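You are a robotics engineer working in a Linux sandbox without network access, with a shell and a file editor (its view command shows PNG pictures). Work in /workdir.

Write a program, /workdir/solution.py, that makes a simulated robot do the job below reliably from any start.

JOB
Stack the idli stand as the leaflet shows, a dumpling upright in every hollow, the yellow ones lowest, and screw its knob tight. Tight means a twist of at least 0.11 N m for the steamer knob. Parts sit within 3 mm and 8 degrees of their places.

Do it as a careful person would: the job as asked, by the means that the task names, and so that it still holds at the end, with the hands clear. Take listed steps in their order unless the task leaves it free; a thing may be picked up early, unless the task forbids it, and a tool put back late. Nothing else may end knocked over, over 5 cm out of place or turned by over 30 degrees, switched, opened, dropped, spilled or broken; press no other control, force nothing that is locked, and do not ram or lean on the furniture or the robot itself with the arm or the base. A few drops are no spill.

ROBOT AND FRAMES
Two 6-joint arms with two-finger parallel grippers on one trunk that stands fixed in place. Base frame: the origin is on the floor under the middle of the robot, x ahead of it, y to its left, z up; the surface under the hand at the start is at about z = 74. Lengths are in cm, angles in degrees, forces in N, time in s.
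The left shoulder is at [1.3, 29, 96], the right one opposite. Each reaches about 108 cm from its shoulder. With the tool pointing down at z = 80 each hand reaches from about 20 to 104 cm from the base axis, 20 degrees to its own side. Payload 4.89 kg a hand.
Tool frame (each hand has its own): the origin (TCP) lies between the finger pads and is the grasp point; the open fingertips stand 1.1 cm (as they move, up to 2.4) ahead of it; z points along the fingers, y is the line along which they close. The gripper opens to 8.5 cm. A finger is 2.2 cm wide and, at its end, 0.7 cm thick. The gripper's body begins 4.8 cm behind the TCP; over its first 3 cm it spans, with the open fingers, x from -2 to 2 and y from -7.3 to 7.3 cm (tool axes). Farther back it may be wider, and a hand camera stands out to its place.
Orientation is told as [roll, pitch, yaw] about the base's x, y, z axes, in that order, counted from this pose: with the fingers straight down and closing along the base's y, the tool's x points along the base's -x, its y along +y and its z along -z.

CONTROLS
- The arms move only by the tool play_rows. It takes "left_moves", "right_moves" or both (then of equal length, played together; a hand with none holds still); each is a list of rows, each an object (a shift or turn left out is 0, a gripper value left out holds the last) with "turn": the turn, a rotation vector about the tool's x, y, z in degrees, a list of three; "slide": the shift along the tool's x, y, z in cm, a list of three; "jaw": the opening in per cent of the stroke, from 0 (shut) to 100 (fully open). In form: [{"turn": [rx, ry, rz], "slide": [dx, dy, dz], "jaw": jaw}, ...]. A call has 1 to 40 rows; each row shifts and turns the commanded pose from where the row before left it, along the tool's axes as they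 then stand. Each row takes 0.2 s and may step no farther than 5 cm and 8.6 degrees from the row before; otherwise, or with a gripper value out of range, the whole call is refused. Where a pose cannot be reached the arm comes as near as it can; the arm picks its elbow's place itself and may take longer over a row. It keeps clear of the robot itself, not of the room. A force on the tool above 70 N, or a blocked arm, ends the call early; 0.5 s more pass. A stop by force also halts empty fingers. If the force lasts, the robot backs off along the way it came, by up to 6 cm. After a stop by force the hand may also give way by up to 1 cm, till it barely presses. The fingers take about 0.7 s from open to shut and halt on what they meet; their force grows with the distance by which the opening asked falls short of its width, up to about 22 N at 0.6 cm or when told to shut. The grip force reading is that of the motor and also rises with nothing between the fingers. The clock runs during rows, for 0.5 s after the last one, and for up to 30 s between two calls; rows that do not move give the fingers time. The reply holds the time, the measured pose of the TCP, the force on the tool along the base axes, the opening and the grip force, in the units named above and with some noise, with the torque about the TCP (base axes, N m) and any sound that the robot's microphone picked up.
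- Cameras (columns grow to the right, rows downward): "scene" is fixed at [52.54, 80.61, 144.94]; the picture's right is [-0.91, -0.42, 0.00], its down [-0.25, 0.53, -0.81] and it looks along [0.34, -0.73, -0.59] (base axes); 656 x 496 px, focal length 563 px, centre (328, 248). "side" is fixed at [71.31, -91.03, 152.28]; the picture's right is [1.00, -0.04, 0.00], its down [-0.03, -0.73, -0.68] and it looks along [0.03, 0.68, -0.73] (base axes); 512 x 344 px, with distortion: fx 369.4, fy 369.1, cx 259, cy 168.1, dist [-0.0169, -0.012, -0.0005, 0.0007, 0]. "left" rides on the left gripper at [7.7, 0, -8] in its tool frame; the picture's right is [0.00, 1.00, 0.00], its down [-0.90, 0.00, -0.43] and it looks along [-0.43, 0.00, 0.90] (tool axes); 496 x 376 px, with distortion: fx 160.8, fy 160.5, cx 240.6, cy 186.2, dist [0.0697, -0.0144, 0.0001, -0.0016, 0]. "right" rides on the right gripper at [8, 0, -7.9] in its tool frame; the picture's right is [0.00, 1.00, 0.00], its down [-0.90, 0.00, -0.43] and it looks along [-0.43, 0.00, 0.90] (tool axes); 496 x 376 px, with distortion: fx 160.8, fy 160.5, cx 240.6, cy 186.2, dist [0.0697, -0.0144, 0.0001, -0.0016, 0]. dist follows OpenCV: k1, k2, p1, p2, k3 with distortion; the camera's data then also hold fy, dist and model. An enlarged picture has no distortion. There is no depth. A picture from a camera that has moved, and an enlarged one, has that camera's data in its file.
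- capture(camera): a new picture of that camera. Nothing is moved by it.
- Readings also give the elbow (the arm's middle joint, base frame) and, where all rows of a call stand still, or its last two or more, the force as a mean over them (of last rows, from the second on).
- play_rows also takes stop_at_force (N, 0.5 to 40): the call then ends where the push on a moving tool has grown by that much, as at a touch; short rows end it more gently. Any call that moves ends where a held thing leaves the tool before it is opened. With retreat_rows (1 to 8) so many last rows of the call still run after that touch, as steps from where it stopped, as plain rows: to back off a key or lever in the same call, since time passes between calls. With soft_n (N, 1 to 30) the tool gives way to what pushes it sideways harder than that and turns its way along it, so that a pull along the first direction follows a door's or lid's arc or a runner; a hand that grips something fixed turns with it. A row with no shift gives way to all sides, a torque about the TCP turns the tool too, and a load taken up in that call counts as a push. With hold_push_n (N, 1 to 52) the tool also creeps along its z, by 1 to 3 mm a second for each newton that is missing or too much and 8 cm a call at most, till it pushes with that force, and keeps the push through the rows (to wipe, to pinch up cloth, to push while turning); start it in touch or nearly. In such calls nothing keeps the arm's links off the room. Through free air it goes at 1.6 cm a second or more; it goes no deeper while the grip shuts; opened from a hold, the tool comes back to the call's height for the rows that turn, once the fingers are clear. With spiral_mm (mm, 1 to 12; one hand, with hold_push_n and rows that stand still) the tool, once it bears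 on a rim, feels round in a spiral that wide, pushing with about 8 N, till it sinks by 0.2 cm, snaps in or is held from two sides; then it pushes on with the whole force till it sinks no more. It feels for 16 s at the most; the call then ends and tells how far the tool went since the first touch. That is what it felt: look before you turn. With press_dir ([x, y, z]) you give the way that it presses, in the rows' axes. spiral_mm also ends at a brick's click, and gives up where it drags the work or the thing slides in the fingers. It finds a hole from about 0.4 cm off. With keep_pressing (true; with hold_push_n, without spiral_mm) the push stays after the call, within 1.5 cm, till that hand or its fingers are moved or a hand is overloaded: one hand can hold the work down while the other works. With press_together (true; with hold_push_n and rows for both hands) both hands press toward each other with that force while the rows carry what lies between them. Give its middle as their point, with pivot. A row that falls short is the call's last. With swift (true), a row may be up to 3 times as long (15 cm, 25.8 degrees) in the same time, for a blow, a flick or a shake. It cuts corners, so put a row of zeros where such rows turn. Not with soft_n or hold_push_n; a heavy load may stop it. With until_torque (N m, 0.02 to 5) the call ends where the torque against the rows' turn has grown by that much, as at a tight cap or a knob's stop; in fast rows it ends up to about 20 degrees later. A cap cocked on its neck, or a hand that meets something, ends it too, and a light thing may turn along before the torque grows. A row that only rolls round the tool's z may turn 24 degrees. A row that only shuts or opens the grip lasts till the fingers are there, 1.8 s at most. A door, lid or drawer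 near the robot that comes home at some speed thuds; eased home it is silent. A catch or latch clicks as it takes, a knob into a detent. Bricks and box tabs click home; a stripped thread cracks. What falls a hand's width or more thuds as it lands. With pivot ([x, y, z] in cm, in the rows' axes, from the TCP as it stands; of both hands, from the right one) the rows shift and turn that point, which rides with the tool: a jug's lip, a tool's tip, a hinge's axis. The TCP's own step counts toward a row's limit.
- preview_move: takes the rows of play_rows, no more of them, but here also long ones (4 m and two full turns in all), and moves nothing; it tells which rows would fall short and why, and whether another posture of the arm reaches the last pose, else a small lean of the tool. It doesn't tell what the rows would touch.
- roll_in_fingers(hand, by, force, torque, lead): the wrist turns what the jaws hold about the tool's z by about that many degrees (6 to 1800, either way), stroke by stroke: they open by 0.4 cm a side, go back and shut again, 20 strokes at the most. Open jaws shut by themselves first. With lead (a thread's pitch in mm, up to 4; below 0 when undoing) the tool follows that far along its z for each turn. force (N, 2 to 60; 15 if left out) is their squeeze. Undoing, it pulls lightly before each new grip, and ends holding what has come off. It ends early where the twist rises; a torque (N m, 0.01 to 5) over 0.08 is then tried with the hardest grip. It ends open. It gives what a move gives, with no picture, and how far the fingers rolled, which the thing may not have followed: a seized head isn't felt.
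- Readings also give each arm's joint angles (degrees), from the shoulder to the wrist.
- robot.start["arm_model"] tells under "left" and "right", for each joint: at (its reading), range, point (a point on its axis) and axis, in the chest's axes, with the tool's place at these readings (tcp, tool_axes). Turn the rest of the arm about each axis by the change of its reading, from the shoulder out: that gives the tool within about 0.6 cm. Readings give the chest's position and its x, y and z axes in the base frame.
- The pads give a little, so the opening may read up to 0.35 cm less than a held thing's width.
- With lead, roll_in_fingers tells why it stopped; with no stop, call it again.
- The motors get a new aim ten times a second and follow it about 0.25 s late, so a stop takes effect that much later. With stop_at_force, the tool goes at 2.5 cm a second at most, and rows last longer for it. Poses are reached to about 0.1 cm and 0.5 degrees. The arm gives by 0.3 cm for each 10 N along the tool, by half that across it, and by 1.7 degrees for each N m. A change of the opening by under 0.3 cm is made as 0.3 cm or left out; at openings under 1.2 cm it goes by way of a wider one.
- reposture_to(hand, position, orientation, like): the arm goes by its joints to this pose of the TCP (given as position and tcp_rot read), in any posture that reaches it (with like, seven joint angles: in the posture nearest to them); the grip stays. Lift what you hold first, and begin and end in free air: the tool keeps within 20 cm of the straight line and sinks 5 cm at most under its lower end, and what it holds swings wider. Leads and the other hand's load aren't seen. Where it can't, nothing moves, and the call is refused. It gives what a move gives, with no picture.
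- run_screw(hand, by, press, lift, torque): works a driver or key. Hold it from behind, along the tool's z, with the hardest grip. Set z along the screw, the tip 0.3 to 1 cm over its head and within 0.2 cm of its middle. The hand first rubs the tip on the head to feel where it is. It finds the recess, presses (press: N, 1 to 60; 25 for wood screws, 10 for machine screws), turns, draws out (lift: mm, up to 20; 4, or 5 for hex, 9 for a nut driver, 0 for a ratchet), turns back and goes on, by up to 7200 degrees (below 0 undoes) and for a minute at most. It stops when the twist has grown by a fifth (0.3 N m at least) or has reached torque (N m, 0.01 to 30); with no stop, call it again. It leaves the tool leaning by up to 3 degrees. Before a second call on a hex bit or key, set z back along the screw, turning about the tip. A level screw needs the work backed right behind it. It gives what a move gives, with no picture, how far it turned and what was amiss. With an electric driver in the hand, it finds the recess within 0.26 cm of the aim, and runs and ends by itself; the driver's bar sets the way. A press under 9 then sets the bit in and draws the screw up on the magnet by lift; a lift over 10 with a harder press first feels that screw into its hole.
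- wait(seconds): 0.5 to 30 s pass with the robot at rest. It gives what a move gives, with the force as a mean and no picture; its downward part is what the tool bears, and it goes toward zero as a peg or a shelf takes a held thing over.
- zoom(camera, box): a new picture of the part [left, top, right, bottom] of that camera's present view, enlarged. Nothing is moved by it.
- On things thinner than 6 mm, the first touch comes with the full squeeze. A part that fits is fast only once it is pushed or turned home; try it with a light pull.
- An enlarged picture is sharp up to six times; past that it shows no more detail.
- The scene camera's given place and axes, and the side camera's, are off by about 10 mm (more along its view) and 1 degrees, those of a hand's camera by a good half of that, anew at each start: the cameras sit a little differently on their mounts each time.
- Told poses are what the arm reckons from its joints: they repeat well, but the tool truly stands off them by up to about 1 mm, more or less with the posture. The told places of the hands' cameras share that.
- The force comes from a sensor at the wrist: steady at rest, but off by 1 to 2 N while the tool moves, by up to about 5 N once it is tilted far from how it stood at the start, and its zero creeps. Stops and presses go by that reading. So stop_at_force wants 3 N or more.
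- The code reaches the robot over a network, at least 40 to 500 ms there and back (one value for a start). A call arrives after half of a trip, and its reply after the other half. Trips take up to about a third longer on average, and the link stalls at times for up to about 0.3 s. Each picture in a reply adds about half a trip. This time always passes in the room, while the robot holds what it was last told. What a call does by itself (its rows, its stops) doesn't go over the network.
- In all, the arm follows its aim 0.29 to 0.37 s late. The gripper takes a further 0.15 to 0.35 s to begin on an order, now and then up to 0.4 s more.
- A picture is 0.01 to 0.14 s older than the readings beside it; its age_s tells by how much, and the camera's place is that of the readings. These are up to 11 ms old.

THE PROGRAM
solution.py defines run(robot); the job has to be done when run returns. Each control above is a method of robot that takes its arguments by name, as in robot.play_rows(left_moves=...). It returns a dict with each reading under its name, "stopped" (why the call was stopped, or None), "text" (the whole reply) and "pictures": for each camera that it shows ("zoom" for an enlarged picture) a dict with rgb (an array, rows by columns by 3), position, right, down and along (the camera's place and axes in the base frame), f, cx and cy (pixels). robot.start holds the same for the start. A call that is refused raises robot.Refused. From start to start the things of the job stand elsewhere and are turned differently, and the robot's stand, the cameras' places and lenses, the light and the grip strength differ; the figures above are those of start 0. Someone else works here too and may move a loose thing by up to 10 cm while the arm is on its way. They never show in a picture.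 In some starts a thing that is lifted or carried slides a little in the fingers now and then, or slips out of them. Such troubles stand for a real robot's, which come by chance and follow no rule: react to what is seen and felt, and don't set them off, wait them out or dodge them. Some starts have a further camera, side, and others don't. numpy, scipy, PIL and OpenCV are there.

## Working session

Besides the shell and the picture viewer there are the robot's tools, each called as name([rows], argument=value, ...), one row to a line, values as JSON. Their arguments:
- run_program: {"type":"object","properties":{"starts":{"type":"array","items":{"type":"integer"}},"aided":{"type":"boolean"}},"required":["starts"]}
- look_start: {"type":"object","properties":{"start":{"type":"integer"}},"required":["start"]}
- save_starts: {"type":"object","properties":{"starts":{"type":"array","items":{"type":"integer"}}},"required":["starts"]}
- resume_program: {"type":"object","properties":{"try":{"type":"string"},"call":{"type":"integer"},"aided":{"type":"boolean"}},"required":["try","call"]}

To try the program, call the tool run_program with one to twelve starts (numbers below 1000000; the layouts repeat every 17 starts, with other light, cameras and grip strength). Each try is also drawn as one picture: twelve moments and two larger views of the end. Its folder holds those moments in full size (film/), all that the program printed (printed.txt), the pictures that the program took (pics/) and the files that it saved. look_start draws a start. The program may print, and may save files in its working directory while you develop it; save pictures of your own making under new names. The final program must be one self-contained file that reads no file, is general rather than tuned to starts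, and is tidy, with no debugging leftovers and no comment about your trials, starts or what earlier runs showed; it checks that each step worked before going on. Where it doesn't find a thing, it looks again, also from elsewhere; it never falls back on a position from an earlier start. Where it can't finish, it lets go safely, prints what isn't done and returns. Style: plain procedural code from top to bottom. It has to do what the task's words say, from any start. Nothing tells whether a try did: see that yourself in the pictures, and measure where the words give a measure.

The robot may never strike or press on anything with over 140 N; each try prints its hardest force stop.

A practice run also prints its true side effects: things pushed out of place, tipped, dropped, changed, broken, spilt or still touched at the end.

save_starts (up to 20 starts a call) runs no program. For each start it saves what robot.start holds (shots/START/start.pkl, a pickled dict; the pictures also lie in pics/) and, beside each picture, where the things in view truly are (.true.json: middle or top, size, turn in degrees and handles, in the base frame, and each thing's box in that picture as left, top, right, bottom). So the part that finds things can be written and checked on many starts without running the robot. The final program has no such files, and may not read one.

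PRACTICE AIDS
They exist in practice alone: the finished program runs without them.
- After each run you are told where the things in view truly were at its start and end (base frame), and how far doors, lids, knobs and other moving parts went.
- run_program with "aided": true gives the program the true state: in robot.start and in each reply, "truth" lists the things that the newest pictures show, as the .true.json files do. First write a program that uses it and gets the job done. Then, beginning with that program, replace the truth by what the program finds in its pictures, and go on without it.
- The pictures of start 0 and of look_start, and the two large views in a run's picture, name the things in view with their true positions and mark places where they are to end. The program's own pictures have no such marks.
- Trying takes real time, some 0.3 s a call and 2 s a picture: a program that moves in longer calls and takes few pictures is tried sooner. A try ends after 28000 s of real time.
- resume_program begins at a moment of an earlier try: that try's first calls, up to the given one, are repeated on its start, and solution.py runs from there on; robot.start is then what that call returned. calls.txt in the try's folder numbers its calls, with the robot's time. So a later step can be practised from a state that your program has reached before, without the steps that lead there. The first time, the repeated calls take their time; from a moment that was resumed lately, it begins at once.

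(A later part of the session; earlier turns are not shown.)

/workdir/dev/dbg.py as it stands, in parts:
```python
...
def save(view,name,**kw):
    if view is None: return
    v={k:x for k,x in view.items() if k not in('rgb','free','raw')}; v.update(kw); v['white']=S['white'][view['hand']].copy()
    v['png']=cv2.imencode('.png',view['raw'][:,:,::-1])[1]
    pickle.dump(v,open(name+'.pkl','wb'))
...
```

run_program(starts=[199,200,201,202,203,204,205,206,207,208])

```text
start 199: the program ran to its end; ended at 1615 s after 850 calls; force stops 0; side effects: none; picture: runs/069_start199/film.png
truly, at the start (base frame, cm): steamer foot middle [85.1, -7.8, 81.9], turned -71.0 degrees; short spacer middle [58.4, 14.4, 75.0], turned 44.0 degrees; steamer plate middle [72.0, 12.0, 75.2], turned -90.0 degrees; round dumpling middle [89.8, -48.9, 75.5], turned -126.0 degrees; round dumpling middle [73.7, -23.0, 76.5], turned 51.0 degrees; round dumpling middle [91.7, -26.3, 75.5], turned 129.0 degrees; round dumpling middle [80.7, -40.2, 76.5], turned -134.0 degrees; long spacer middle [69.0, -16.7, 76.2], turned 11.0 degrees; steamer plate middle [78.7, 37.9, 75.2], turned -46.0 degrees; pointed dumpling middle [70.4, -3.4, 75.8], turned 87.0 degrees; pointed dumpling middle [64.1, -9.5, 75.8], turned 65.0 degrees; pointed dumpling middle [60.1, -33.0, 75.8], turned -165.0 degrees; pointed dumpling middle [93.3, -34.6, 75.8], turned -20.0 degrees; long spacer middle [65.5, -1.5, 76.2], turned 114.0 degrees; steamer plate middle [93.3, 20.7, 75.2], turned -53.0 degrees; pointed dumpling middle [66.7, -39.7, 76.8], turned -153.0 degrees
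truly, at the end (base frame, cm): steamer foot middle [85.1, -7.8, 81.9], turned -73.0 degrees; short spacer middle [85.0, -7.8, 76.2], turned 0.0 degrees; steamer plate middle [85.1, -7.8, 77.2], turned -92.0 degrees; round dumpling middle [88.7, -11.6, 77.8], turned 62.0 degrees; round dumpling middle [89.0, -4.1, 77.8], turned 70.0 degrees; round dumpling middle [81.4, -11.3, 77.8], turned 147.0 degrees; round dumpling middle [81.6, -4.0, 77.8], turned -117.0 degrees; long spacer middle [85.1, -7.9, 79.7], turned -59.0 degrees; steamer plate middle [85.1, -7.9, 86.6], turned -92.0 degrees; pointed dumpling middle [88.9, -4.2, 82.8], turned 166.0 degrees; pointed dumpling middle [81.4, -11.3, 82.8], turned 44.0 degrees; pointed dumpling middle [88.9, -4.4, 87.5], turned 124.0 degrees; pointed dumpling middle [81.5, -4.1, 82.8], turned 7.0 degrees; long spacer middle [85.0, -7.8, 84.4], turned 90.0 degrees; steamer plate middle [85.2, -7.8, 81.9], turned -92.0 degrees; pointed dumpling middle [81.2, -11.4, 87.5], turned -165.0 degrees
dumplings of plate 2: a thing is no longer where it was seen

start 200: the program ran to its end; ended at 1948 s after 842 calls; force stops 0; side effects: none; picture: runs/069_start200/film.png
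truly, at the start (base frame, cm): steamer foot middle [84.4, 4.5, 81.9], turned -90.0 degrees; short spacer middle [73.3, -0.2, 75.0], turned 162.0 degrees; steamer plate middle [72.6, 24.1, 75.2], turned -1.0 degrees; round dumpling middle [60.2, -27.3, 75.5], turned -163.0 degrees; round dumpling middle [60.3, -35.3, 75.5], turned 176.0 degrees; round dumpling middle [95.5, 3.2, 75.5], turned 167.0 degrees; round dumpling middle [69.9, 5.8, 75.5], turned 58.0 degrees; long spacer middle [95.5, -8.2, 76.2], turned -170.0 degrees; steamer plate middle [75.0, 47.3, 75.2], turned -6.0 degrees; pointed dumpling middle [72.5, -44.6, 75.8], turned -2.0 degrees; pointed dumpling middle [100.9, -28.5, 75.8], turned -167.0 degrees; pointed dumpling middle [77.2, -33.4, 76.8], turned 176.0 degrees; pointed dumpling middle [88.0, -14.2, 75.8], turned 2.0 degrees; long spacer middle [63.6, -1.8, 76.2], turned 82.0 degrees; steamer plate middle [107.5, 31.8, 75.2], turned 4.0 degrees; pointed dumpling middle [94.8, -40.1, 75.8], turned 166.0 degrees
truly, at the end (base frame, cm): steamer foot middle [84.1, 4.5, 81.9], turned -90.0 degrees; short spacer middle [84.1, 4.5, 76.2], turned 70.0 degrees; steamer plate middle [84.1, 4.5, 77.2], turned -4.0 degrees; round dumpling middle [80.2, 1.1, 77.8], turned -163.0 degrees; round dumpling middle [88.0, 8.0, 77.8], turned 97.0 degrees; round dumpling middle [87.4, 0.6, 77.8], turned 76.0 degrees; round dumpling middle [80.7, 8.5, 77.8], turned 84.0 degrees; long spacer middle [84.1, 4.6, 79.7], turned -162.0 degrees; steamer plate middle [84.1, 4.5, 86.6], turned -6.0 degrees; pointed dumpling middle [88.2, 7.9, 87.5], turned -62.0 degrees; pointed dumpling middle [80.2, 1.2, 82.8], turned -138.0 degrees; pointed dumpling middle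 [80.8, 8.6, 87.5], turned 25.0 degrees; pointed dumpling middle [80.9, 8.5, 82.8], turned 0.0 degrees; long spacer middle [84.1, 4.5, 84.4], turned 2.0 degrees; steamer plate middle [84.1, 4.5, 81.9], turned -5.0 degrees; pointed dumpling middle [80.1, 1.2, 87.5], turned -144.0 degrees

start 201: the program ran to its end; ended at 1494 s after 796 calls; force stops 0; side effects: none; picture: runs/069_start201/film.png
truly, at the start (base frame, cm): steamer foot middle [82.0, -3.0, 81.9], turned -90.0 degrees; short spacer middle [77.0, -13.1, 75.0], turned 34.0 degrees; steamer plate middle [70.5, 15.6, 75.2], turned -81.0 degrees; round dumpling middle [73.7, -51.7, 75.5], turned 129.0 degrees; round dumpling middle [67.6, 0.9, 75.5], turned -121.0 degrees; round dumpling middle [97.1, -12.0, 75.5], turned 84.0 degrees; round dumpling middle [65.2, -18.1, 76.5], turned -35.0 degrees; long spacer middle [70.4, -5.9, 76.2], turned 140.0 degrees; steamer plate middle [76.0, 40.4, 75.2], turned -68.0 degrees; pointed dumpling middle [72.8, -32.9, 76.8], turned 5.0 degrees; pointed dumpling middle [96.2, -1.0, 75.8], turned 145.0 degrees; pointed dumpling middle [60.2, -26.9, 75.8], turned 97.0 degrees; pointed dumpling middle [89.7, -26.9, 75.8], turned -47.0 degrees; long spacer middle [84.8, 8.3, 76.2], turned 72.0 degrees; steamer plate middle [92.2, 25.7, 75.2], turned -49.0 degrees; pointed dumpling middle [89.2, -14.0, 75.8], turned 26.0 degrees
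truly, at the end (base frame, cm): steamer foot middle [81.9, -3.0, 81.9], turned -91.0 degrees; short spacer middle [81.9, -3.0, 76.2], turned 5.0 degrees; steamer plate middle [81.9, -2.9, 77.2], turned -82.0 degrees; round dumpling middle [86.0, -6.0, 77.8], turned -22.0 degrees; round dumpling middle [85.0, 1.2, 77.8], turned 148.0 degrees; round dumpling middle [78.6, -7.0, 77.8], turned 123.0 degrees; round dumpling middle [77.7, 0.2, 77.8], turned 134.0 degrees; long spacer middle [81.8, -3.0, 79.7], turned 136.0 degrees; steamer plate middle [81.9, -2.9, 86.6], turned -82.0 degrees; pointed dumpling middle [85.0, 1.3, 87.5], turned -87.0 degrees; pointed dumpling middle [77.6, 0.3, 87.5], turned 117.0 degrees; pointed dumpling middle [78.7, -7.1, 87.5], turned 46.0 degrees; pointed dumpling middle [78.8, -7.1, 82.8], turned -9.0 degrees; long spacer middle [81.9, -3.0, 84.4], turned 77.0 degrees; steamer plate middle [81.9, -2.9, 81.9], turned -82.0 degrees; pointed dumpling middle [85.0, 1.2, 82.8], turned -135.0 degrees
room for the stand: a thing is no longer where it was seen

start 202: the program ran to its end; ended at 1613 s after 814 calls; force stops 0; side effects: none; picture: runs/069_start202/film.png
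truly, at the start (base frame, cm): steamer foot middle [83.2, -9.3, 81.9], turned -83.0 degrees; short spacer middle [72.5, -4.5, 75.0], turned 157.0 degrees; steamer plate middle [72.0, 12.0, 75.2], turned -90.0 degrees; round dumpling middle [94.2, -13.5, 75.5], turned 11.0 degrees; round dumpling middle [95.8, -6.3, 75.5], turned 65.0 degrees; round dumpling middle [65.8, -4.5, 75.5], turned -126.0 degrees; round dumpling middle [71.8, -32.0, 76.5], turned -9.0 degrees; long spacer middle [59.4, 15.2, 76.2], turned -44.0 degrees; steamer plate middle [79.9, 37.7, 75.2], turned -59.0 degrees; pointed dumpling middle [90.6, -34.3, 75.8], turned 176.0 degrees; pointed dumpling middle [95.3, -40.5, 75.8], turned -11.0 degrees; pointed dumpling middle [78.6, -30.3, 76.8], turned -109.0 degrees; pointed dumpling middle [85.8, -57.8, 75.8], turned -26.0 degrees; long spacer middle [64.2, -10.0, 76.2], turned -87.0 degrees; steamer plate middle [92.6, 14.4, 75.2], turned -53.0 degrees; pointed dumpling middle [104.8, -53.5, 75.8], turned 149.0 degrees
truly, at the end (base frame, cm): steamer foot middle [83.4, -9.3, 81.9], turned -84.0 degrees; short spacer middle [83.4, -9.2, 87.9], turned 145.0 degrees; steamer plate middle [83.4, -9.2, 77.2], turned -94.0 degrees; round dumpling middle [87.4, -5.8, 77.8], turned -163.0 degrees; round dumpling middle [86.7, -13.1, 77.8], turned -177.0 degrees; round dumpling middle [79.5, -12.8, 77.8], turned -90.0 degrees; round dumpling middle [79.9, -5.3, 77.8], turned 9.0 degrees; long spacer middle [83.4, -9.2, 84.4], turned 76.0 degrees; steamer plate middle [83.4, -9.3, 86.6], turned -94.0 degrees; pointed dumpling middle [86.7, -13.2, 82.8], turned -4.0 degrees; pointed dumpling middle [80.1, -5.4, 87.5], turned 19.0 degrees;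 pointed dumpling middle [79.9, -5.4, 82.8], turned 71.0 degrees; pointed dumpling middle [79.5, -12.7, 87.5], turned 62.0 degrees; long spacer middle [83.4, -9.3, 79.7], turned -138.0 degrees; steamer plate middle [83.4, -9.3, 81.9], turned -94.0 degrees; pointed dumpling middle [87.4, -5.8, 87.5], turned 170.0 degrees

start 203: the program ran to its end; ended at 1609 s after 799 calls; force stops 0; side effects: none; picture: runs/069_start203/film.png
truly, at the start (base frame, cm): steamer foot middle [83.7, 1.5, 81.9], turned -57.0 degrees; short spacer middle [71.7, -6.1, 75.0], turned -18.0 degrees; steamer plate middle [77.0, 22.0, 75.2], turned -90.0 degrees; round dumpling middle [102.3, -3.4, 75.5], turned -134.0 degrees; round dumpling middle [70.7, -15.3, 76.5], turned -58.0 degrees; round dumpling middle [105.2, -28.0, 75.5], turned 111.0 degrees; round dumpling middle [107.7, -35.6, 75.5], turned -84.0 degrees; long spacer middle [67.2, -6.8, 76.2], turned -18.0 degrees; steamer plate middle [80.7, 48.2, 75.2], turned -62.0 degrees; pointed dumpling middle [96.2, -11.9, 75.8], turned -71.0 degrees; pointed dumpling middle [101.2, 8.9, 75.8], turned 60.0 degrees; pointed dumpling middle [69.8, -22.2, 76.8], turned 34.0 degrees; pointed dumpling middle [79.2, -45.9, 75.8], turned -84.0 degrees; long spacer middle [71.7, 3.4, 76.2], turned 42.0 degrees; steamer plate middle [97.3, 30.2, 75.2], turned -46.0 degrees; pointed dumpling middle [68.2, -30.0, 76.8], turned -147.0 degrees
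truly, at the end (base frame, cm): steamer foot middle [83.7, 1.6, 81.9], turned -56.0 degrees; short spacer middle [83.7, 1.6, 76.2], turned -69.0 degrees; steamer plate middle [83.7, 1.7, 77.2], turned -90.0 degrees; round dumpling middle [87.2, 5.3, 77.8], turned -45.0 degrees; round dumpling middle [80.0, -1.9, 77.8], turned 20.0 degrees; round dumpling middle [80.0, 5.4, 77.8], turned 133.0 degrees; round dumpling middle [87.3, -2.0, 77.8], turned 36.0 degrees; long spacer middle [83.7, 1.6, 84.4], turned 28.0 degrees; steamer plate middle [83.7, 1.7, 86.6], turned -90.0 degrees; pointed dumpling middle [87.1, 5.4, 82.8], turned 137.0 degrees; pointed dumpling middle [80.0, -2.0, 82.8], turned 163.0 degrees; pointed dumpling middle [87.2, -2.0, 82.8], turned 34.0 degrees; pointed dumpling middle [80.0, 5.3, 87.5], turned -3.0 degrees; long spacer middle [83.7, 1.7, 79.7], turned 15.0 degrees; steamer plate middle [83.6, 1.6, 81.9], turned -90.0 degrees; pointed dumpling middle [87.3, 5.4, 87.5], turned 144.0 degrees

start 204: the program ran to its end; ended at 1541 s after 794 calls; force stops 0; side effects: none; picture: runs/069_start204/film.png
truly, at the start (base frame, cm): steamer foot middle [86.6, -7.2, 81.9], turned 18.0 degrees; short spacer middle [70.5, -18.5, 75.0], turned -94.0 degrees; steamer plate middle [72.0, 12.0, 75.2], turned -90.0 degrees; round dumpling middle [98.2, -28.6, 75.5], turned 39.0 degrees; round dumpling middle [72.6, -57.6, 75.5], turned 130.0 degrees; round dumpling middle [81.9, -19.3, 75.5], turned 109.0 degrees; round dumpling middle [65.6, -43.8, 76.5], turned -2.0 degrees; long spacer middle [68.5, -12.4, 76.2], turned -59.0 degrees; steamer plate middle [83.3, 35.9, 75.2], turned -42.0 degrees; pointed dumpling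 middle [63.9, -57.3, 75.8], turned -39.0 degrees; pointed dumpling middle [74.4, -10.6, 75.8], turned 70.0 degrees; pointed dumpling middle [89.9, -43.9, 75.8], turned 61.0 degrees; pointed dumpling middle [96.1, -21.8, 75.8], turned -81.0 degrees; long spacer middle [74.6, -5.1, 76.2], turned -52.0 degrees; steamer plate middle [92.0, 19.0, 75.2], turned -50.0 degrees; pointed dumpling middle [100.6, -35.7, 75.8], turned 7.0 degrees
truly, at the end (base frame, cm): steamer foot middle [86.6, -7.3, 81.9], turned 19.0 degrees; short spacer middle [86.6, -7.4, 76.2], turned -145.0 degrees; steamer plate middle [86.6, -7.4, 77.2], turned -89.0 degrees; round dumpling middle [83.0, -11.1, 77.8], turned 39.0 degrees; round dumpling middle [90.3, -10.9, 77.8], turned 9.0 degrees; round dumpling middle [90.2, -3.6, 77.8], turned -10.0 degrees; round dumpling middle [82.8, -3.8, 77.8], turned 39.0 degrees; long spacer middle [86.6, -7.3, 84.4], turned -26.0 degrees; steamer plate middle [86.6, -7.3, 86.6], turned 1.0 degrees; pointed dumpling middle [90.2, -11.0, 87.5], turned -69.0 degrees; pointed dumpling middle [90.3, -3.6, 82.8], turned -118.0 degrees; pointed dumpling middle [90.2, -3.6, 87.5], turned -69.0 degrees; pointed dumpling middle [83.0, -11.1, 82.8], turned -1.0 degrees; long spacer middle [86.7, -7.4, 79.7], turned -66.0 degrees; steamer plate middle [86.7, -7.3, 81.9], turned -89.0 degrees; pointed dumpling middle [90.4, -11.0, 82.8], turned 156.0 degrees

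start 205: the program ran to its end; ended at 2456 s after 1308 calls; force stops 0; side effects: none; picture: runs/069_start205/film.png
truly, at the start (base frame, cm): steamer foot middle [88.2, -2.8, 81.9], turned 175.0 degrees; short spacer middle [102.4, -15.0, 75.0], turned 132.0 degrees; steamer plate middle [72.0, 17.0, 75.2], turned -90.0 degrees; round dumpling middle [75.7, 3.7, 75.5], turned 145.0 degrees; round dumpling middle [75.6, -8.4, 75.5], turned 70.0 degrees; round dumpling middle [99.7, -8.0, 75.5], turned 38.0 degrees; round dumpling middle [73.9, -31.6, 76.5], turned 105.0 degrees; long spacer middle [64.9, -9.2, 76.2], turned -176.0 degrees; steamer plate middle [76.8, 41.2, 75.2], turned -95.0 degrees; pointed dumpling middle [81.9, -29.2, 76.8], turned 145.0 degrees; pointed dumpling middle [91.6, -28.4, 75.8], turned -108.0 degrees; pointed dumpling middle [69.9, -37.4, 76.8], turned -154.0 degrees; pointed dumpling middle [108.5, -37.5, 75.8], turned 1.0 degrees; long spacer middle [66.7, 4.3, 76.2], turned -98.0 degrees; steamer plate middle [92.0, 24.0, 75.2], turned -50.0 degrees; pointed dumpling middle [81.9, -51.6, 75.8], turned -156.0 degrees
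truly, at the end (base frame, cm): steamer foot middle [85.2, -6.9, 81.9], turned 175.0 degrees; short spacer middle [85.2, -6.9, 87.9], turned 136.0 degrees; steamer plate middle [85.2, -7.0, 77.2], turned -89.0 degrees; round dumpling middle [81.5, -3.3, 77.8], turned 144.0 degrees; round dumpling middle [88.8, -3.2, 77.8], turned -160.0 degrees; round dumpling middle [81.6, -10.8, 77.8], turned 35.0 degrees; round dumpling middle [88.9, -10.6, 77.8], turned -103.0 degrees; long spacer middle [85.3, -6.9, 79.7], turned 107.0 degrees; steamer plate middle [85.2, -6.9, 86.6], turned -88.0 degrees; pointed dumpling middle [81.6, -10.7, 82.8], turned 145.0 degrees; pointed dumpling middle [81.3, -3.4, 82.8], turned 122.0 degrees; pointed dumpling middle [88.9, -10.5, 82.8], turned -5.0 degrees; pointed dumpling middle [88.8, -3.0, 87.5], turned -20.0 degrees; long spacer middle [85.2, -6.9, 84.4], turned -31.0 degrees; steamer plate middle [85.1, -6.9, 81.9], turned -88.0 degrees; pointed dumpling middle [81.4, -3.4, 87.5], turned -87.0 degrees
dumplings of plate 1: the right hand does not hold its part
dumplings of plate 1: a thing is no longer where it was seen
dumplings of plate 1: the right hand does not hold its part
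dumplings of plate 1: the right hand does not hold its part
spacer 2: the right hand was stopped in row 6 (right hand): the held thing left the tool; the commanded pose is now the measured one
spacer 3: there is no room to grip a long spacer
dumplings of plate 3: the right hand does not hold its part
dumplings of plate 3: the right hand does not hold its part

start 206: the program ran to its end; ended at 1981 s after 955 calls; force stops 0; side effects: none; picture: runs/069_start206/film.png
truly, at the start (base frame, cm): steamer foot middle [83.4, 7.8, 81.9], turned -96.0 degrees; short spacer middle [68.1, 6.9, 75.0], turned -33.0 degrees; steamer plate middle [72.0, 27.0, 75.2], turned -90.0 degrees; round dumpling middle [96.3, 4.5, 75.5], turned 10.0 degrees; round dumpling middle [90.2, -4.3, 75.5], turned 136.0 degrees; round dumpling middle [62.5, 5.1, 75.5], turned 94.0 degrees; round dumpling middle [59.4, -11.5, 75.6], turned 123.0 degrees; long spacer middle [63.4, 10.5, 76.2], turned 121.0 degrees; steamer plate middle [75.1, 47.9, 75.2], turned -78.0 degrees; pointed dumpling middle [68.7, -14.2, 76.8], turned 53.0 degrees; pointed dumpling middle [72.5, -25.9, 76.8], turned 76.0 degrees; pointed dumpling middle [91.3, -10.9, 75.8], turned 16.0 degrees; pointed dumpling middle [83.0, -31.0, 76.8], turned 73.0 degrees; long spacer middle [70.1, 2.5, 76.2], turned 93.0 degrees; steamer plate middle [105.8, 35.3, 75.2], turned -168.0 degrees; pointed dumpling middle [81.5, -42.9, 75.8], turned -131.0 degrees
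truly, at the end (base frame, cm): steamer foot middle [83.2, 8.0, 81.9], turned -97.0 degrees; short spacer middle [83.2, 8.0, 87.9], turned 3.0 degrees; steamer plate middle [83.3, 8.0, 77.2], turned -91.0 degrees; round dumpling middle [79.7, 11.9, 77.8], turned -39.0 degrees; round dumpling middle [87.1, 11.6, 77.8], turned -45.0 degrees; round dumpling middle [79.5, 4.4, 77.8], turned 104.0 degrees; round dumpling middle [86.9, 4.3, 77.8], turned -53.0 degrees; long spacer middle [83.2, 8.0, 84.4], turned -125.0 degrees; steamer plate middle [83.3, 8.0, 86.6], turned -92.0 degrees; pointed dumpling middle [79.8, 11.9, 82.8], turned -107.0 degrees; pointed dumpling middle [86.7, 4.2, 82.8], turned 46.0 degrees; pointed dumpling middle [79.5, 4.6, 82.8], turned 15.0 degrees; pointed dumpling middle [79.8, 11.8, 87.5], turned 151.0 degrees; long spacer middle [83.3, 8.0, 79.7], turned 101.0 degrees; steamer plate middle [83.3, 8.0, 81.9], turned 177.0 degrees; pointed dumpling middle [87.2, 11.6, 87.5], turned 157.0 degrees
spacer 3: the left hand was stopped in row 6 (left hand): the held thing left the tool; the commanded pose is now the measured one
spacer 3: the left hand was stopped in row 6 (left hand): the held thing left the tool; the commanded pose is now the measured one

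start 207: the program ran to its end; ended at 1594 s after 771 calls; force stops 0; side effects: none; picture: runs/069_start207/film.png
truly, at the start (base frame, cm): steamer foot middle [91.9, -3.8, 81.9], turned 106.0 degrees; short spacer middle [85.4, -16.4, 75.0], turned 58.0 degrees; steamer plate middle [71.5, 6.8, 75.2], turned -91.0 degrees; round dumpling middle [94.6, -24.1, 75.5], turned 4.0 degrees; round dumpling middle [78.3, -10.8, 75.5], turned 134.0 degrees; round dumpling middle [72.7, -53.2, 75.5], turned 163.0 degrees; round dumpling middle [79.6, -47.8, 76.5], turned 9.0 degrees; long spacer middle [77.1, -19.7, 76.2], turned -168.0 degrees; steamer plate middle [75.8, 35.4, 75.2], turned -67.0 degrees; pointed dumpling middle [99.3, -41.3, 75.8], turned -155.0 degrees; pointed dumpling middle [74.8, -41.5, 76.8], turned 118.0 degrees; pointed dumpling middle [67.8, -33.9, 76.8], turned -59.0 degrees; pointed dumpling middle [82.5, -54.2, 75.8], turned 60.0 degrees; long spacer middle [65.3, -18.9, 76.2], turned -35.0 degrees; steamer plate middle [92.0, 19.0, 75.2], turned -50.0 degrees; pointed dumpling middle [66.0, -53.1, 75.8], turned -165.0 degrees
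truly, at the end (base frame, cm): steamer foot middle [85.9, -7.8, 81.9], turned 105.0 degrees; short spacer middle [85.9, -7.8, 87.9], turned -125.0 degrees; steamer plate middle [85.9, -7.7, 77.2], turned -93.0 degrees; round dumpling middle [89.8, -4.1, 77.8], turned -17.0 degrees; round dumpling middle [89.3, -11.4, 77.8], turned 43.0 degrees; round dumpling middle [82.4, -3.9, 77.8], turned -49.0 degrees; round dumpling middle [82.0, -11.2, 77.8], turned 38.0 degrees; long spacer middle [86.0, -7.8, 79.7], turned 166.0 degrees; steamer plate middle [85.9, -7.7, 86.6], turned -93.0 degrees; pointed dumpling middle [89.7, -4.2, 87.5], turned -155.0 degrees; pointed dumpling middle [89.4, -11.7, 82.8], turned -53.0 degrees; pointed dumpling middle [82.4, -3.9, 82.8], turned -41.0 degrees; pointed dumpling middle [82.4, -3.9, 87.5], turned 127.0 degrees; long spacer middle [85.9, -7.8, 84.4], turned -103.0 degrees; steamer plate middle [85.9, -7.8, 81.9], turned -93.0 degrees; pointed dumpling middle [89.4, -11.5, 87.5], turned 34.0 degrees

start 208: the program ran to its end; ended at 1916 s after 918 calls; force stops 0; side effects: none; picture: runs/069_start208/film.png
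truly, at the start (base frame, cm): steamer foot middle [75.6, -2.1, 81.9], turned 177.0 degrees; short spacer middle [79.5, -12.0, 75.0], turned 169.0 degrees; steamer plate middle [72.0, 17.0, 75.2], turned -90.0 degrees; round dumpling middle [74.3, -46.7, 76.5], turned 13.0 degrees; round dumpling middle [89.7, -4.0, 75.5], turned 48.0 degrees; round dumpling middle [88.3, -14.6, 75.5], turned -44.0 degrees; round dumpling middle [66.0, -53.8, 75.5], turned 42.0 degrees; long spacer middle [70.5, -13.4, 76.2], turned 134.0 degrees; steamer plate middle [81.2, 42.3, 75.2], turned -63.0 degrees; pointed dumpling middle [66.8, -29.9, 76.8], turned -91.0 degrees; pointed dumpling middle [100.2, -39.4, 75.8], turned -98.0 degrees; pointed dumpling middle [78.2, -20.9, 76.8], turned -45.0 degrees; pointed dumpling middle [98.6, -32.9, 75.8], turned 73.0 degrees; long spacer middle [61.9, -11.1, 76.2], turned -33.0 degrees; steamer plate middle [92.0, 24.0, 75.2], turned -50.0 degrees; pointed dumpling middle [68.8, -50.6, 75.6], turned -28.0 degrees
truly, at the end (base frame, cm): steamer foot middle [75.6, -2.1, 81.9], turned 177.0 degrees; short spacer middle [75.6, -2.1, 87.9], turned -53.0 degrees; steamer plate middle [75.6, -2.1, 77.2], turned -90.0 degrees; round dumpling middle [71.9, 1.6, 77.8], turned 141.0 degrees; round dumpling middle [72.0, -5.7, 77.8], turned 28.0 degrees; round dumpling middle [79.4, 1.6, 77.8], turned 177.0 degrees; round dumpling middle [79.2, -5.7, 77.8], turned 83.0 degrees; long spacer middle [75.5, -2.1, 79.7], turned 143.0 degrees; steamer plate middle [75.6, -2.0, 86.6], turned -91.0 degrees; pointed dumpling middle [72.1, 1.8, 82.8], turned 79.0 degrees; pointed dumpling middle [72.0, 1.6, 87.5], turned 173.0 degrees; pointed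 dumpling middle [79.4, 1.5, 82.8], turned 126.0 degrees; pointed dumpling middle [79.2, 1.6, 87.5], turned 63.0 degrees; long spacer middle [75.6, -2.1, 84.4], turned -37.0 degrees; steamer plate middle [75.6, -2.1, 81.9], turned -91.0 degrees; pointed dumpling middle [79.1, -5.7, 87.5], turned 115.0 degrees
room for the stand: the right hand was stopped in row 4 (right hand): the held thing left the tool; the commanded pose is now the measured one
spacer 4: the left hand was stopped in row 9 (left hand): the held thing left the tool; the commanded pose is now the measured one
```

```bash
cd /workdir; ls runs/069_start205/film; python3 -c "
from PIL import Image
im=Image.open('runs/069_start205/film.png'); print(im.size)
"; for s in 199 200 201 202 203 204 205 206 207 208; do echo $s; tail -4 runs/069_start$s/calls.txt | cut -c1-150; done | head -30; ls runs/069_start205/pics | tail -3
```

```text
00_0s.png
01_59s.png
02_122s.png
03_228s.png
04_366s.png
05_574s.png
06_837s.png
07_1037s.png
08_1282s.png
09_1665s.png
10_2050s.png
11_2456s.png
(1280, 1000)
199
847 1608.8 s zoom
848 1609.9 s wait
849 1611.0 s wait
850 1614.6 s play_rows
200
839 1940.9 s zoom
840 1942.5 s wait
841 1943.8 s wait
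842 1948.2 s play_rows
201
793 1488.0 s zoom
794 1489.1 s wait
795 1490.2 s wait
796 1493.9 s play_rows
202
811 1606.6 s zoom
812 1607.9 s wait
813 1609.0 s wait
814 1612.5 s play_rows
203
796 1602.9 s zoom
797 1604.0 s wait
798 1605.1 s wait
799 1609.3 s play_rows
204
791 1535.0 s zoom
792 1536.1 s wait
793 1537.1 s wait
794 1540.9 s play_rows
997_zoom.png
999_zoom.json
999_zoom.png
```

View /workdir/runs/069_start205/film.png

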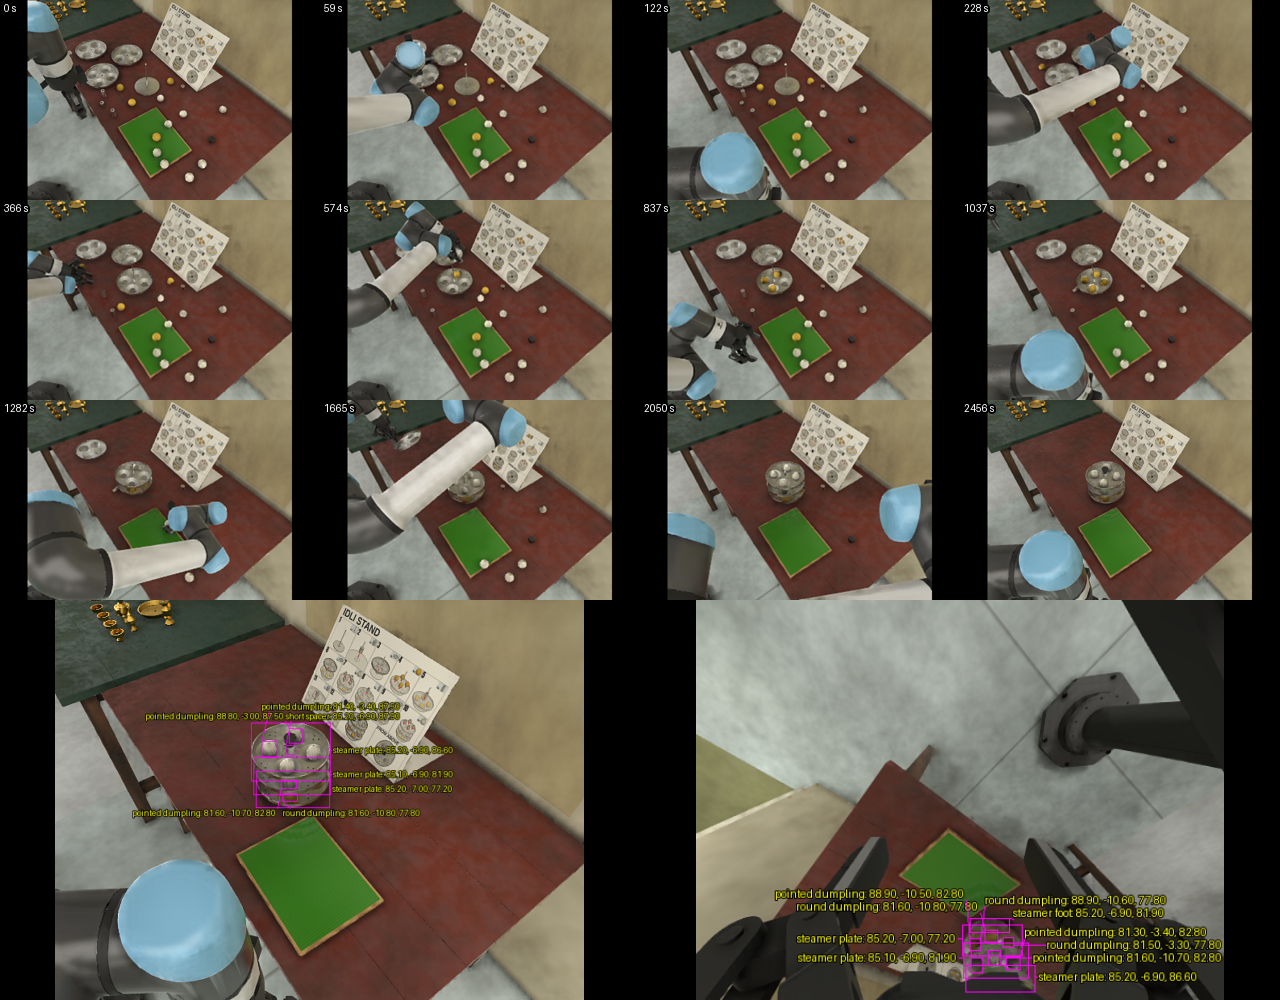

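```bash
cd /workdir; python3 - <<'EOF'
from PIL import Image, ImageDraw
import glob,os,re
W=256
sheet=Image.new('RGB',(5*W,4*W))
for k,s in enumerate(range(199,209)):
    d='runs/069_start%d'%s
    z=sorted(glob.glob(d+'/pics/*_zoom.png'),key=lambda p:int(os.path.basename(p).split('_')[0]))
    a=Image.open(z[-1]).convert('RGB').resize((W,W))
    f=sorted(glob.glob(d+'/film/*.png'))[-1]
    b=Image.open(f).convert('RGB').resize((W,int(W*0.76)))
    x,y=(k%5)*W,(k//5)*2*W
    sheet.paste(a,(x,y)); sheet.paste(b,(x,y+W)); ImageDraw.Draw(sheet).text((x+3,y+3),str(s)+' '+os.path.basename(z[-1]),fill=(255,0,0))
    print(s,len(z),open(d+'/calls.txt').read().split('\n')[-16:-1:3])
sheet.save('pics/end069.png')
EOF
sed -n '/^def start_knob/,/^def empty_hands/p' solution.py
```

```text
199 308 ['836 1543.6 s roll_in_fingers', '839 1599.1 s play_rows', '842 1603.9 s play_rows', '845 1608.4 s zoom', '848 1609.9 s wait']
200 289 ['828 1917.2 s roll_in_fingers', '831 1924.5 s play_rows', '834 1930.5 s play_rows', '837 1939.9 s zoom', '840 1942.5 s wait']
201 291 ['782 1420.4 s roll_in_fingers', '785 1479.0 s play_rows', '788 1484.2 s play_rows', '791 1487.7 s zoom', '794 1489.1 s wait']
202 289 ['800 1589.7 s roll_in_fingers', '803 1596.6 s play_rows', '806 1601.4 s play_rows', '809 1606.1 s zoom', '812 1607.9 s wait']
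203 282 ['785 1582.2 s roll_in_fingers', '788 1588.9 s play_rows', '791 1593.9 s play_rows', '794 1602.5 s zoom', '797 1604.0 s wait']
204 285 ['780 1468.6 s roll_in_fingers', '783 1526.2 s play_rows', '786 1531.2 s play_rows', '789 1534.7 s zoom', '792 1536.1 s wait']
205 498 ['1294 2382.7 s roll_in_fingers', '1297 2440.0 s play_rows', '1300 2445.4 s play_rows', '1303 2449.3 s zoom', '1306 2451.2 s wait']
206 335 ['941 1953.3 s roll_in_fingers', '944 1960.1 s play_rows', '947 1965.2 s play_rows', '950 1974.0 s zoom', '953 1975.8 s wait']
207 277 ['757 1518.8 s roll_in_fingers', '760 1577.1 s play_rows', '763 1582.7 s play_rows', '766 1586.8 s zoom', '769 1588.7 s wait']
208 330 ['904 1843.0 s roll_in_fingers', '907 1899.0 s play_rows', '910 1904.6 s play_rows', '913 1909.0 s zoom', '916 1911.2 s wait']
def start_knob():
    """Sets the knob on the rod, makes sure that it sinks over the tip, and gives it its first turns."""
    hand = fetch("knob", (0,), at_height(S["foot"]["at"], ROD_HEIGHT - 3), "rod")
    point = S["held"][hand]["point"]
    for _ in range(3):
        poses = all_round(at_height(S["foot"]["at"], ROD_HEIGHT + WAIST["knob"] + 1.5), 0, point + [3.5, 0, 0])
        efforts = [strain(hand, pose) + strain(hand, pose @ frame((3.5, 0, 0))) + abs(posture(hand, pose)[1]) / 9
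                   for pose in poses]
        carry(hand, poses[np.argmin(efforts)])
        check_grip(hand)
        if see_stand(hand):
            break
    else:
        raise Failed("the stand was not found")
    tip, middle = see_tip(hand), apply(pose_of(hand), point)
    view = look(hand, middle, 3.0)
    seen, score = silhouette(view, "knob", middle, UP, 0.8)
    if score < 0.3 or np.linalg.norm(seen - middle) > 0.35:
        raise Failed("the knob does not sit straight in the fingers")
    pose = shifted(S["aim"][hand], tip + (WAIST["knob"] + 0.5) * UP - middle)
    on_tip = feel_down(hand, pose @ frame((0, 0.6, 0)))
    if feel_down(hand, pose) > on_tip - 0.15:
        push(hand, 8, spiral_mm=3)
        if pose_of(hand)[2, 3] > on_tip - 0.15:
            raise Failed("the knob did not go on the rod")
    roll_knob(hand, 600)
    let_go(hand, WIDTH["knob"] + 1.7, 3.5 * UP)


def knob_height():
    """How far the knob stands above the top spacer, seen at a slant. None if it is not on the rod."""
    hand = hands_for(S["foot"]["at"])[0]
    middle = at_height(S["foot"]["at"], S["stack"] + WAIST["knob"])
    eye = middle + 20 * heading(bearing(S["shoulder"][hand] - middle)) + 18 * UP
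    if go_and_see(hand, middle, eye, PLATE_RADIUS, pitches=(-15, -30, 0)) is None:
        raise Failed("the knob cannot be seen from the side")
    middle = at_height(see_top_plate(hand)[1][:3, 3], S["stack"] + WAIST["knob"])
    view = look(hand, middle, 3.4)
    seen, score = silhouette(view, "knob", middle + 0.3 * UP, UP, 0.7)
    seen = onto_plane(view, project(view, seen), middle, heading(bearing(eye - middle)))
    return seen[2] - middle[2] if score > 0.45 else None


def knob_is_on():
    return knob_height() is not None


def tighten_knob():
    """Screws the knob down. For the last twist the hand presses on it, so that the stand does not turn along."""
    hand = min(HANDS, key=lambda hand: knob_stretch(hand, S["foot"]["at"]))
    over_stand(hand)
    middle = at_height(S["foot"]["at"], S["stack"] + 0.4 + WAIST["knob"])
    pose = min(all_round(middle, 0, GRIP_POINT["knob"]), key=lambda pose: abs(posture(hand, pose)[1]))
    travel(hand, shifted(pose, 2.5 * UP), opening=WIDTH["knob"] + 1.7)
    view = look(hand, middle, 3.4)
    seen, score = silhouette(view, "knob", middle, UP, 0.9)
    if score < 0.35 or np.linalg.norm(seen - middle) > 0.6:
        raise Failed("the knob is not on the rod")
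    touch_free(hand, pose)
    if S["attempt"]:
        roll_knob(hand, -270)
    S["twist"] = 0.0
    if any(roll_knob(hand, 900) for _ in range(4)):
        if posture(hand, pose_of(hand))[1] < -40:
            move(hand, [S["aim"][hand] @ frame(turn=-90 * UP)])
        rest = reading(hand, "torque")[2]
        set_jaw(hand, 0.0)
        if abs(opening_of(hand) - WIDTH["knob"]) > 0.5:
            let_go(hand, WIDTH["knob"] + 1.7, 4 * UP)
            raise Failed("the fingers missed the knob")
        push(hand, 12)
        for _ in range(10):
            push(hand, 12, [{"turn": [0, 0, 2.5]}] * 3)
            S["twist"] = reading(hand, "torque")[2] - rest
            if S["twist"] > FINAL_TWIST:
                break
    let_go(hand, WIDTH["knob"] + 1.7, 4 * UP)


def knob_is_tight():
    height = knob_height() if S.get("twist", 0.0) > FINAL_TWIST else None
    return height is not None and height < 0.35


# ---------------------------------------------------------------- the job

def empty_hands():
```

View /workdir/pics/end069.png

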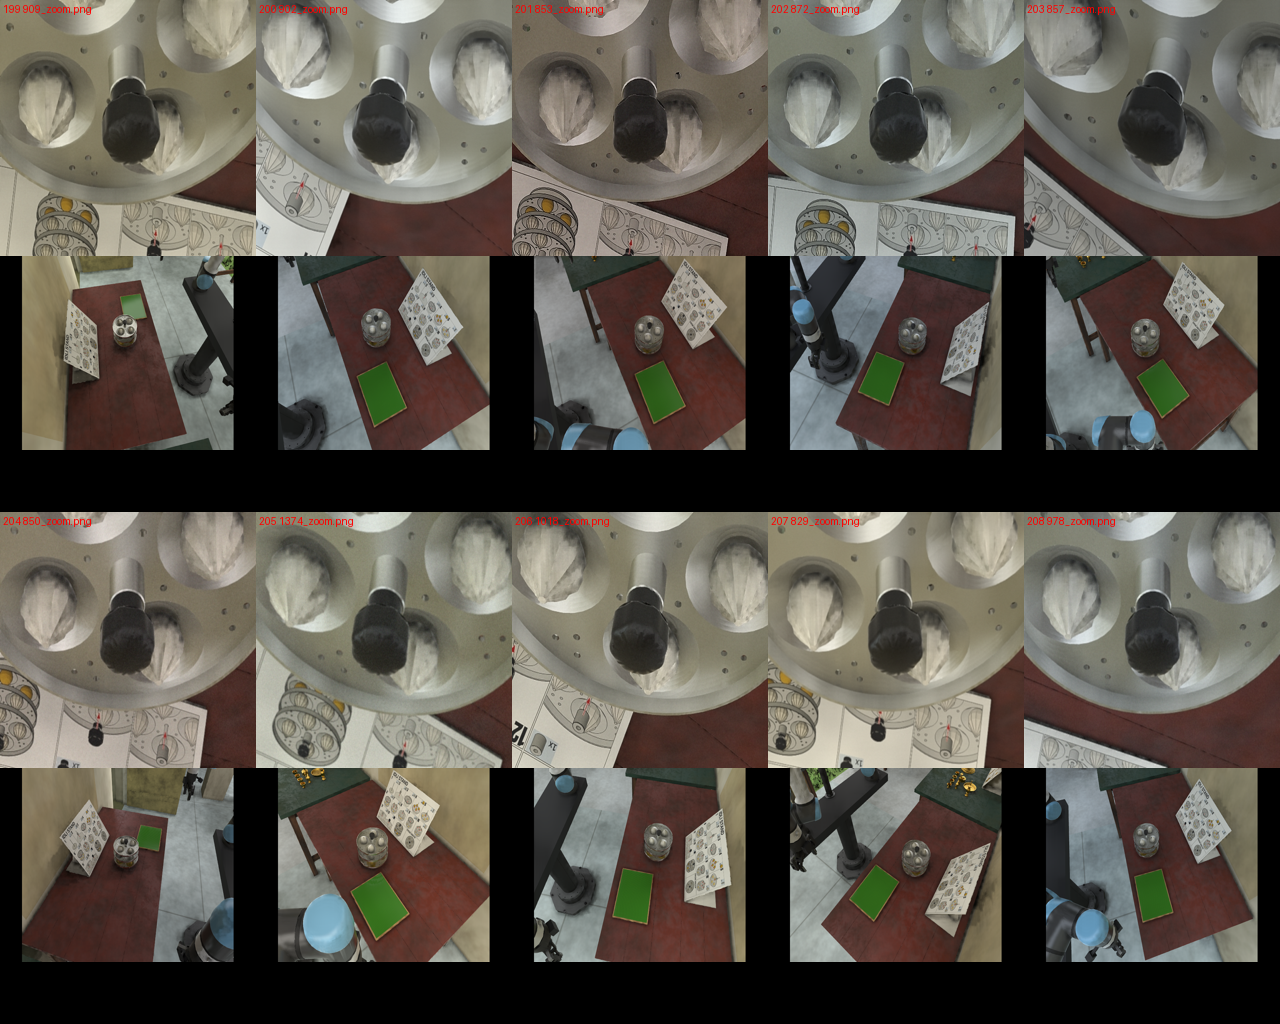

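```bash
cd /workdir; cmp solution.py runs/069_start208/solution.py && echo same; grep -nE "print\(|open\(|truth|import |TODO|debug|start [0-9]|trial" solution.py; grep -nE "^\s*#" solution.py | cut -c1-150; sed -n '/^def take_stock/,/^def /p' solution.py | grep -n "old"; cat runs/069_start20[568]/printed.txt | cut -c1-120
```

```text
same
5:import itertools
7:import cv2
8:import numpy as np
9:from scipy import ndimage
10:from scipy.optimize import least_squares
11:from scipy.spatial.transform import Rotation
2308:            print("%s: %s" % (name, trouble))
2332:            print("clearing the hands: %s" % trouble)
2342:        print("Not done: " + ", ".join(step[0] for step in steps))
16:# The arms.
23:# The parts.
40:# How high above its base each small thing is gripped, how wide it is there, and where that point lies in the tool.
53:# With the tool leaning this far, its camera looks straight down on what the fingers hold.
61:# All that the program has found out about the robot and the table in this run.
69:# A picture that shows nothing of what was looked for may also leave a fit without data.
73:# ---------------------------------------------------------------- geometry
132:# ---------------------------------------------------------------- reach and clearance
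283:# ---------------------------------------------------------------- motion
383:# ---------------------------------------------------------------- cameras
500:# ---------------------------------------------------------------- plates, and the cameras' true mounts
679:# ---------------------------------------------------------------- finding the things
898:# ---------------------------------------------------------------- measuring the small things
1065:# ---------------------------------------------------------------- picking up and putting down
1488:# ---------------------------------------------------------------- the stand
1636:# ---------------------------------------------------------------- spacers
1689:# ---------------------------------------------------------------- plates
1916:# ---------------------------------------------------------------- dumplings
2162:# ---------------------------------------------------------------- the knob
2268:# ---------------------------------------------------------------- the job
9:    note_things(loose_plates(views) + [thing for _, thing in sorted(found, key=lambda pair: pair[0])], lambda old: True)
dumplings of plate 1: the right hand does not hold its part
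dumplings of plate 1: a thing is no longer where it was seen
dumplings of plate 1: the right hand does not hold its part
dumplings of plate 1: the right hand does not hold its part
spacer 2: the right hand was stopped in row 6 (right hand): the held thing left the tool; the commanded pose is now the 
spacer 3: there is no room to grip a long spacer
dumplings of plate 3: the right hand does not hold its part
dumplings of plate 3: the right hand does not hold its part
spacer 3: the left hand was stopped in row 6 (left hand): the held thing left the tool; the commanded pose is now the me
spacer 3: the left hand was stopped in row 6 (left hand): the held thing left the tool; the commanded pose is now the me
room for the stand: the right hand was stopped in row 4 (right hand): the held thing left the tool; the commanded pose i
spacer 4: the left hand was stopped in row 9 (left hand): the held thing left the tool; the commanded pose is now the me
```

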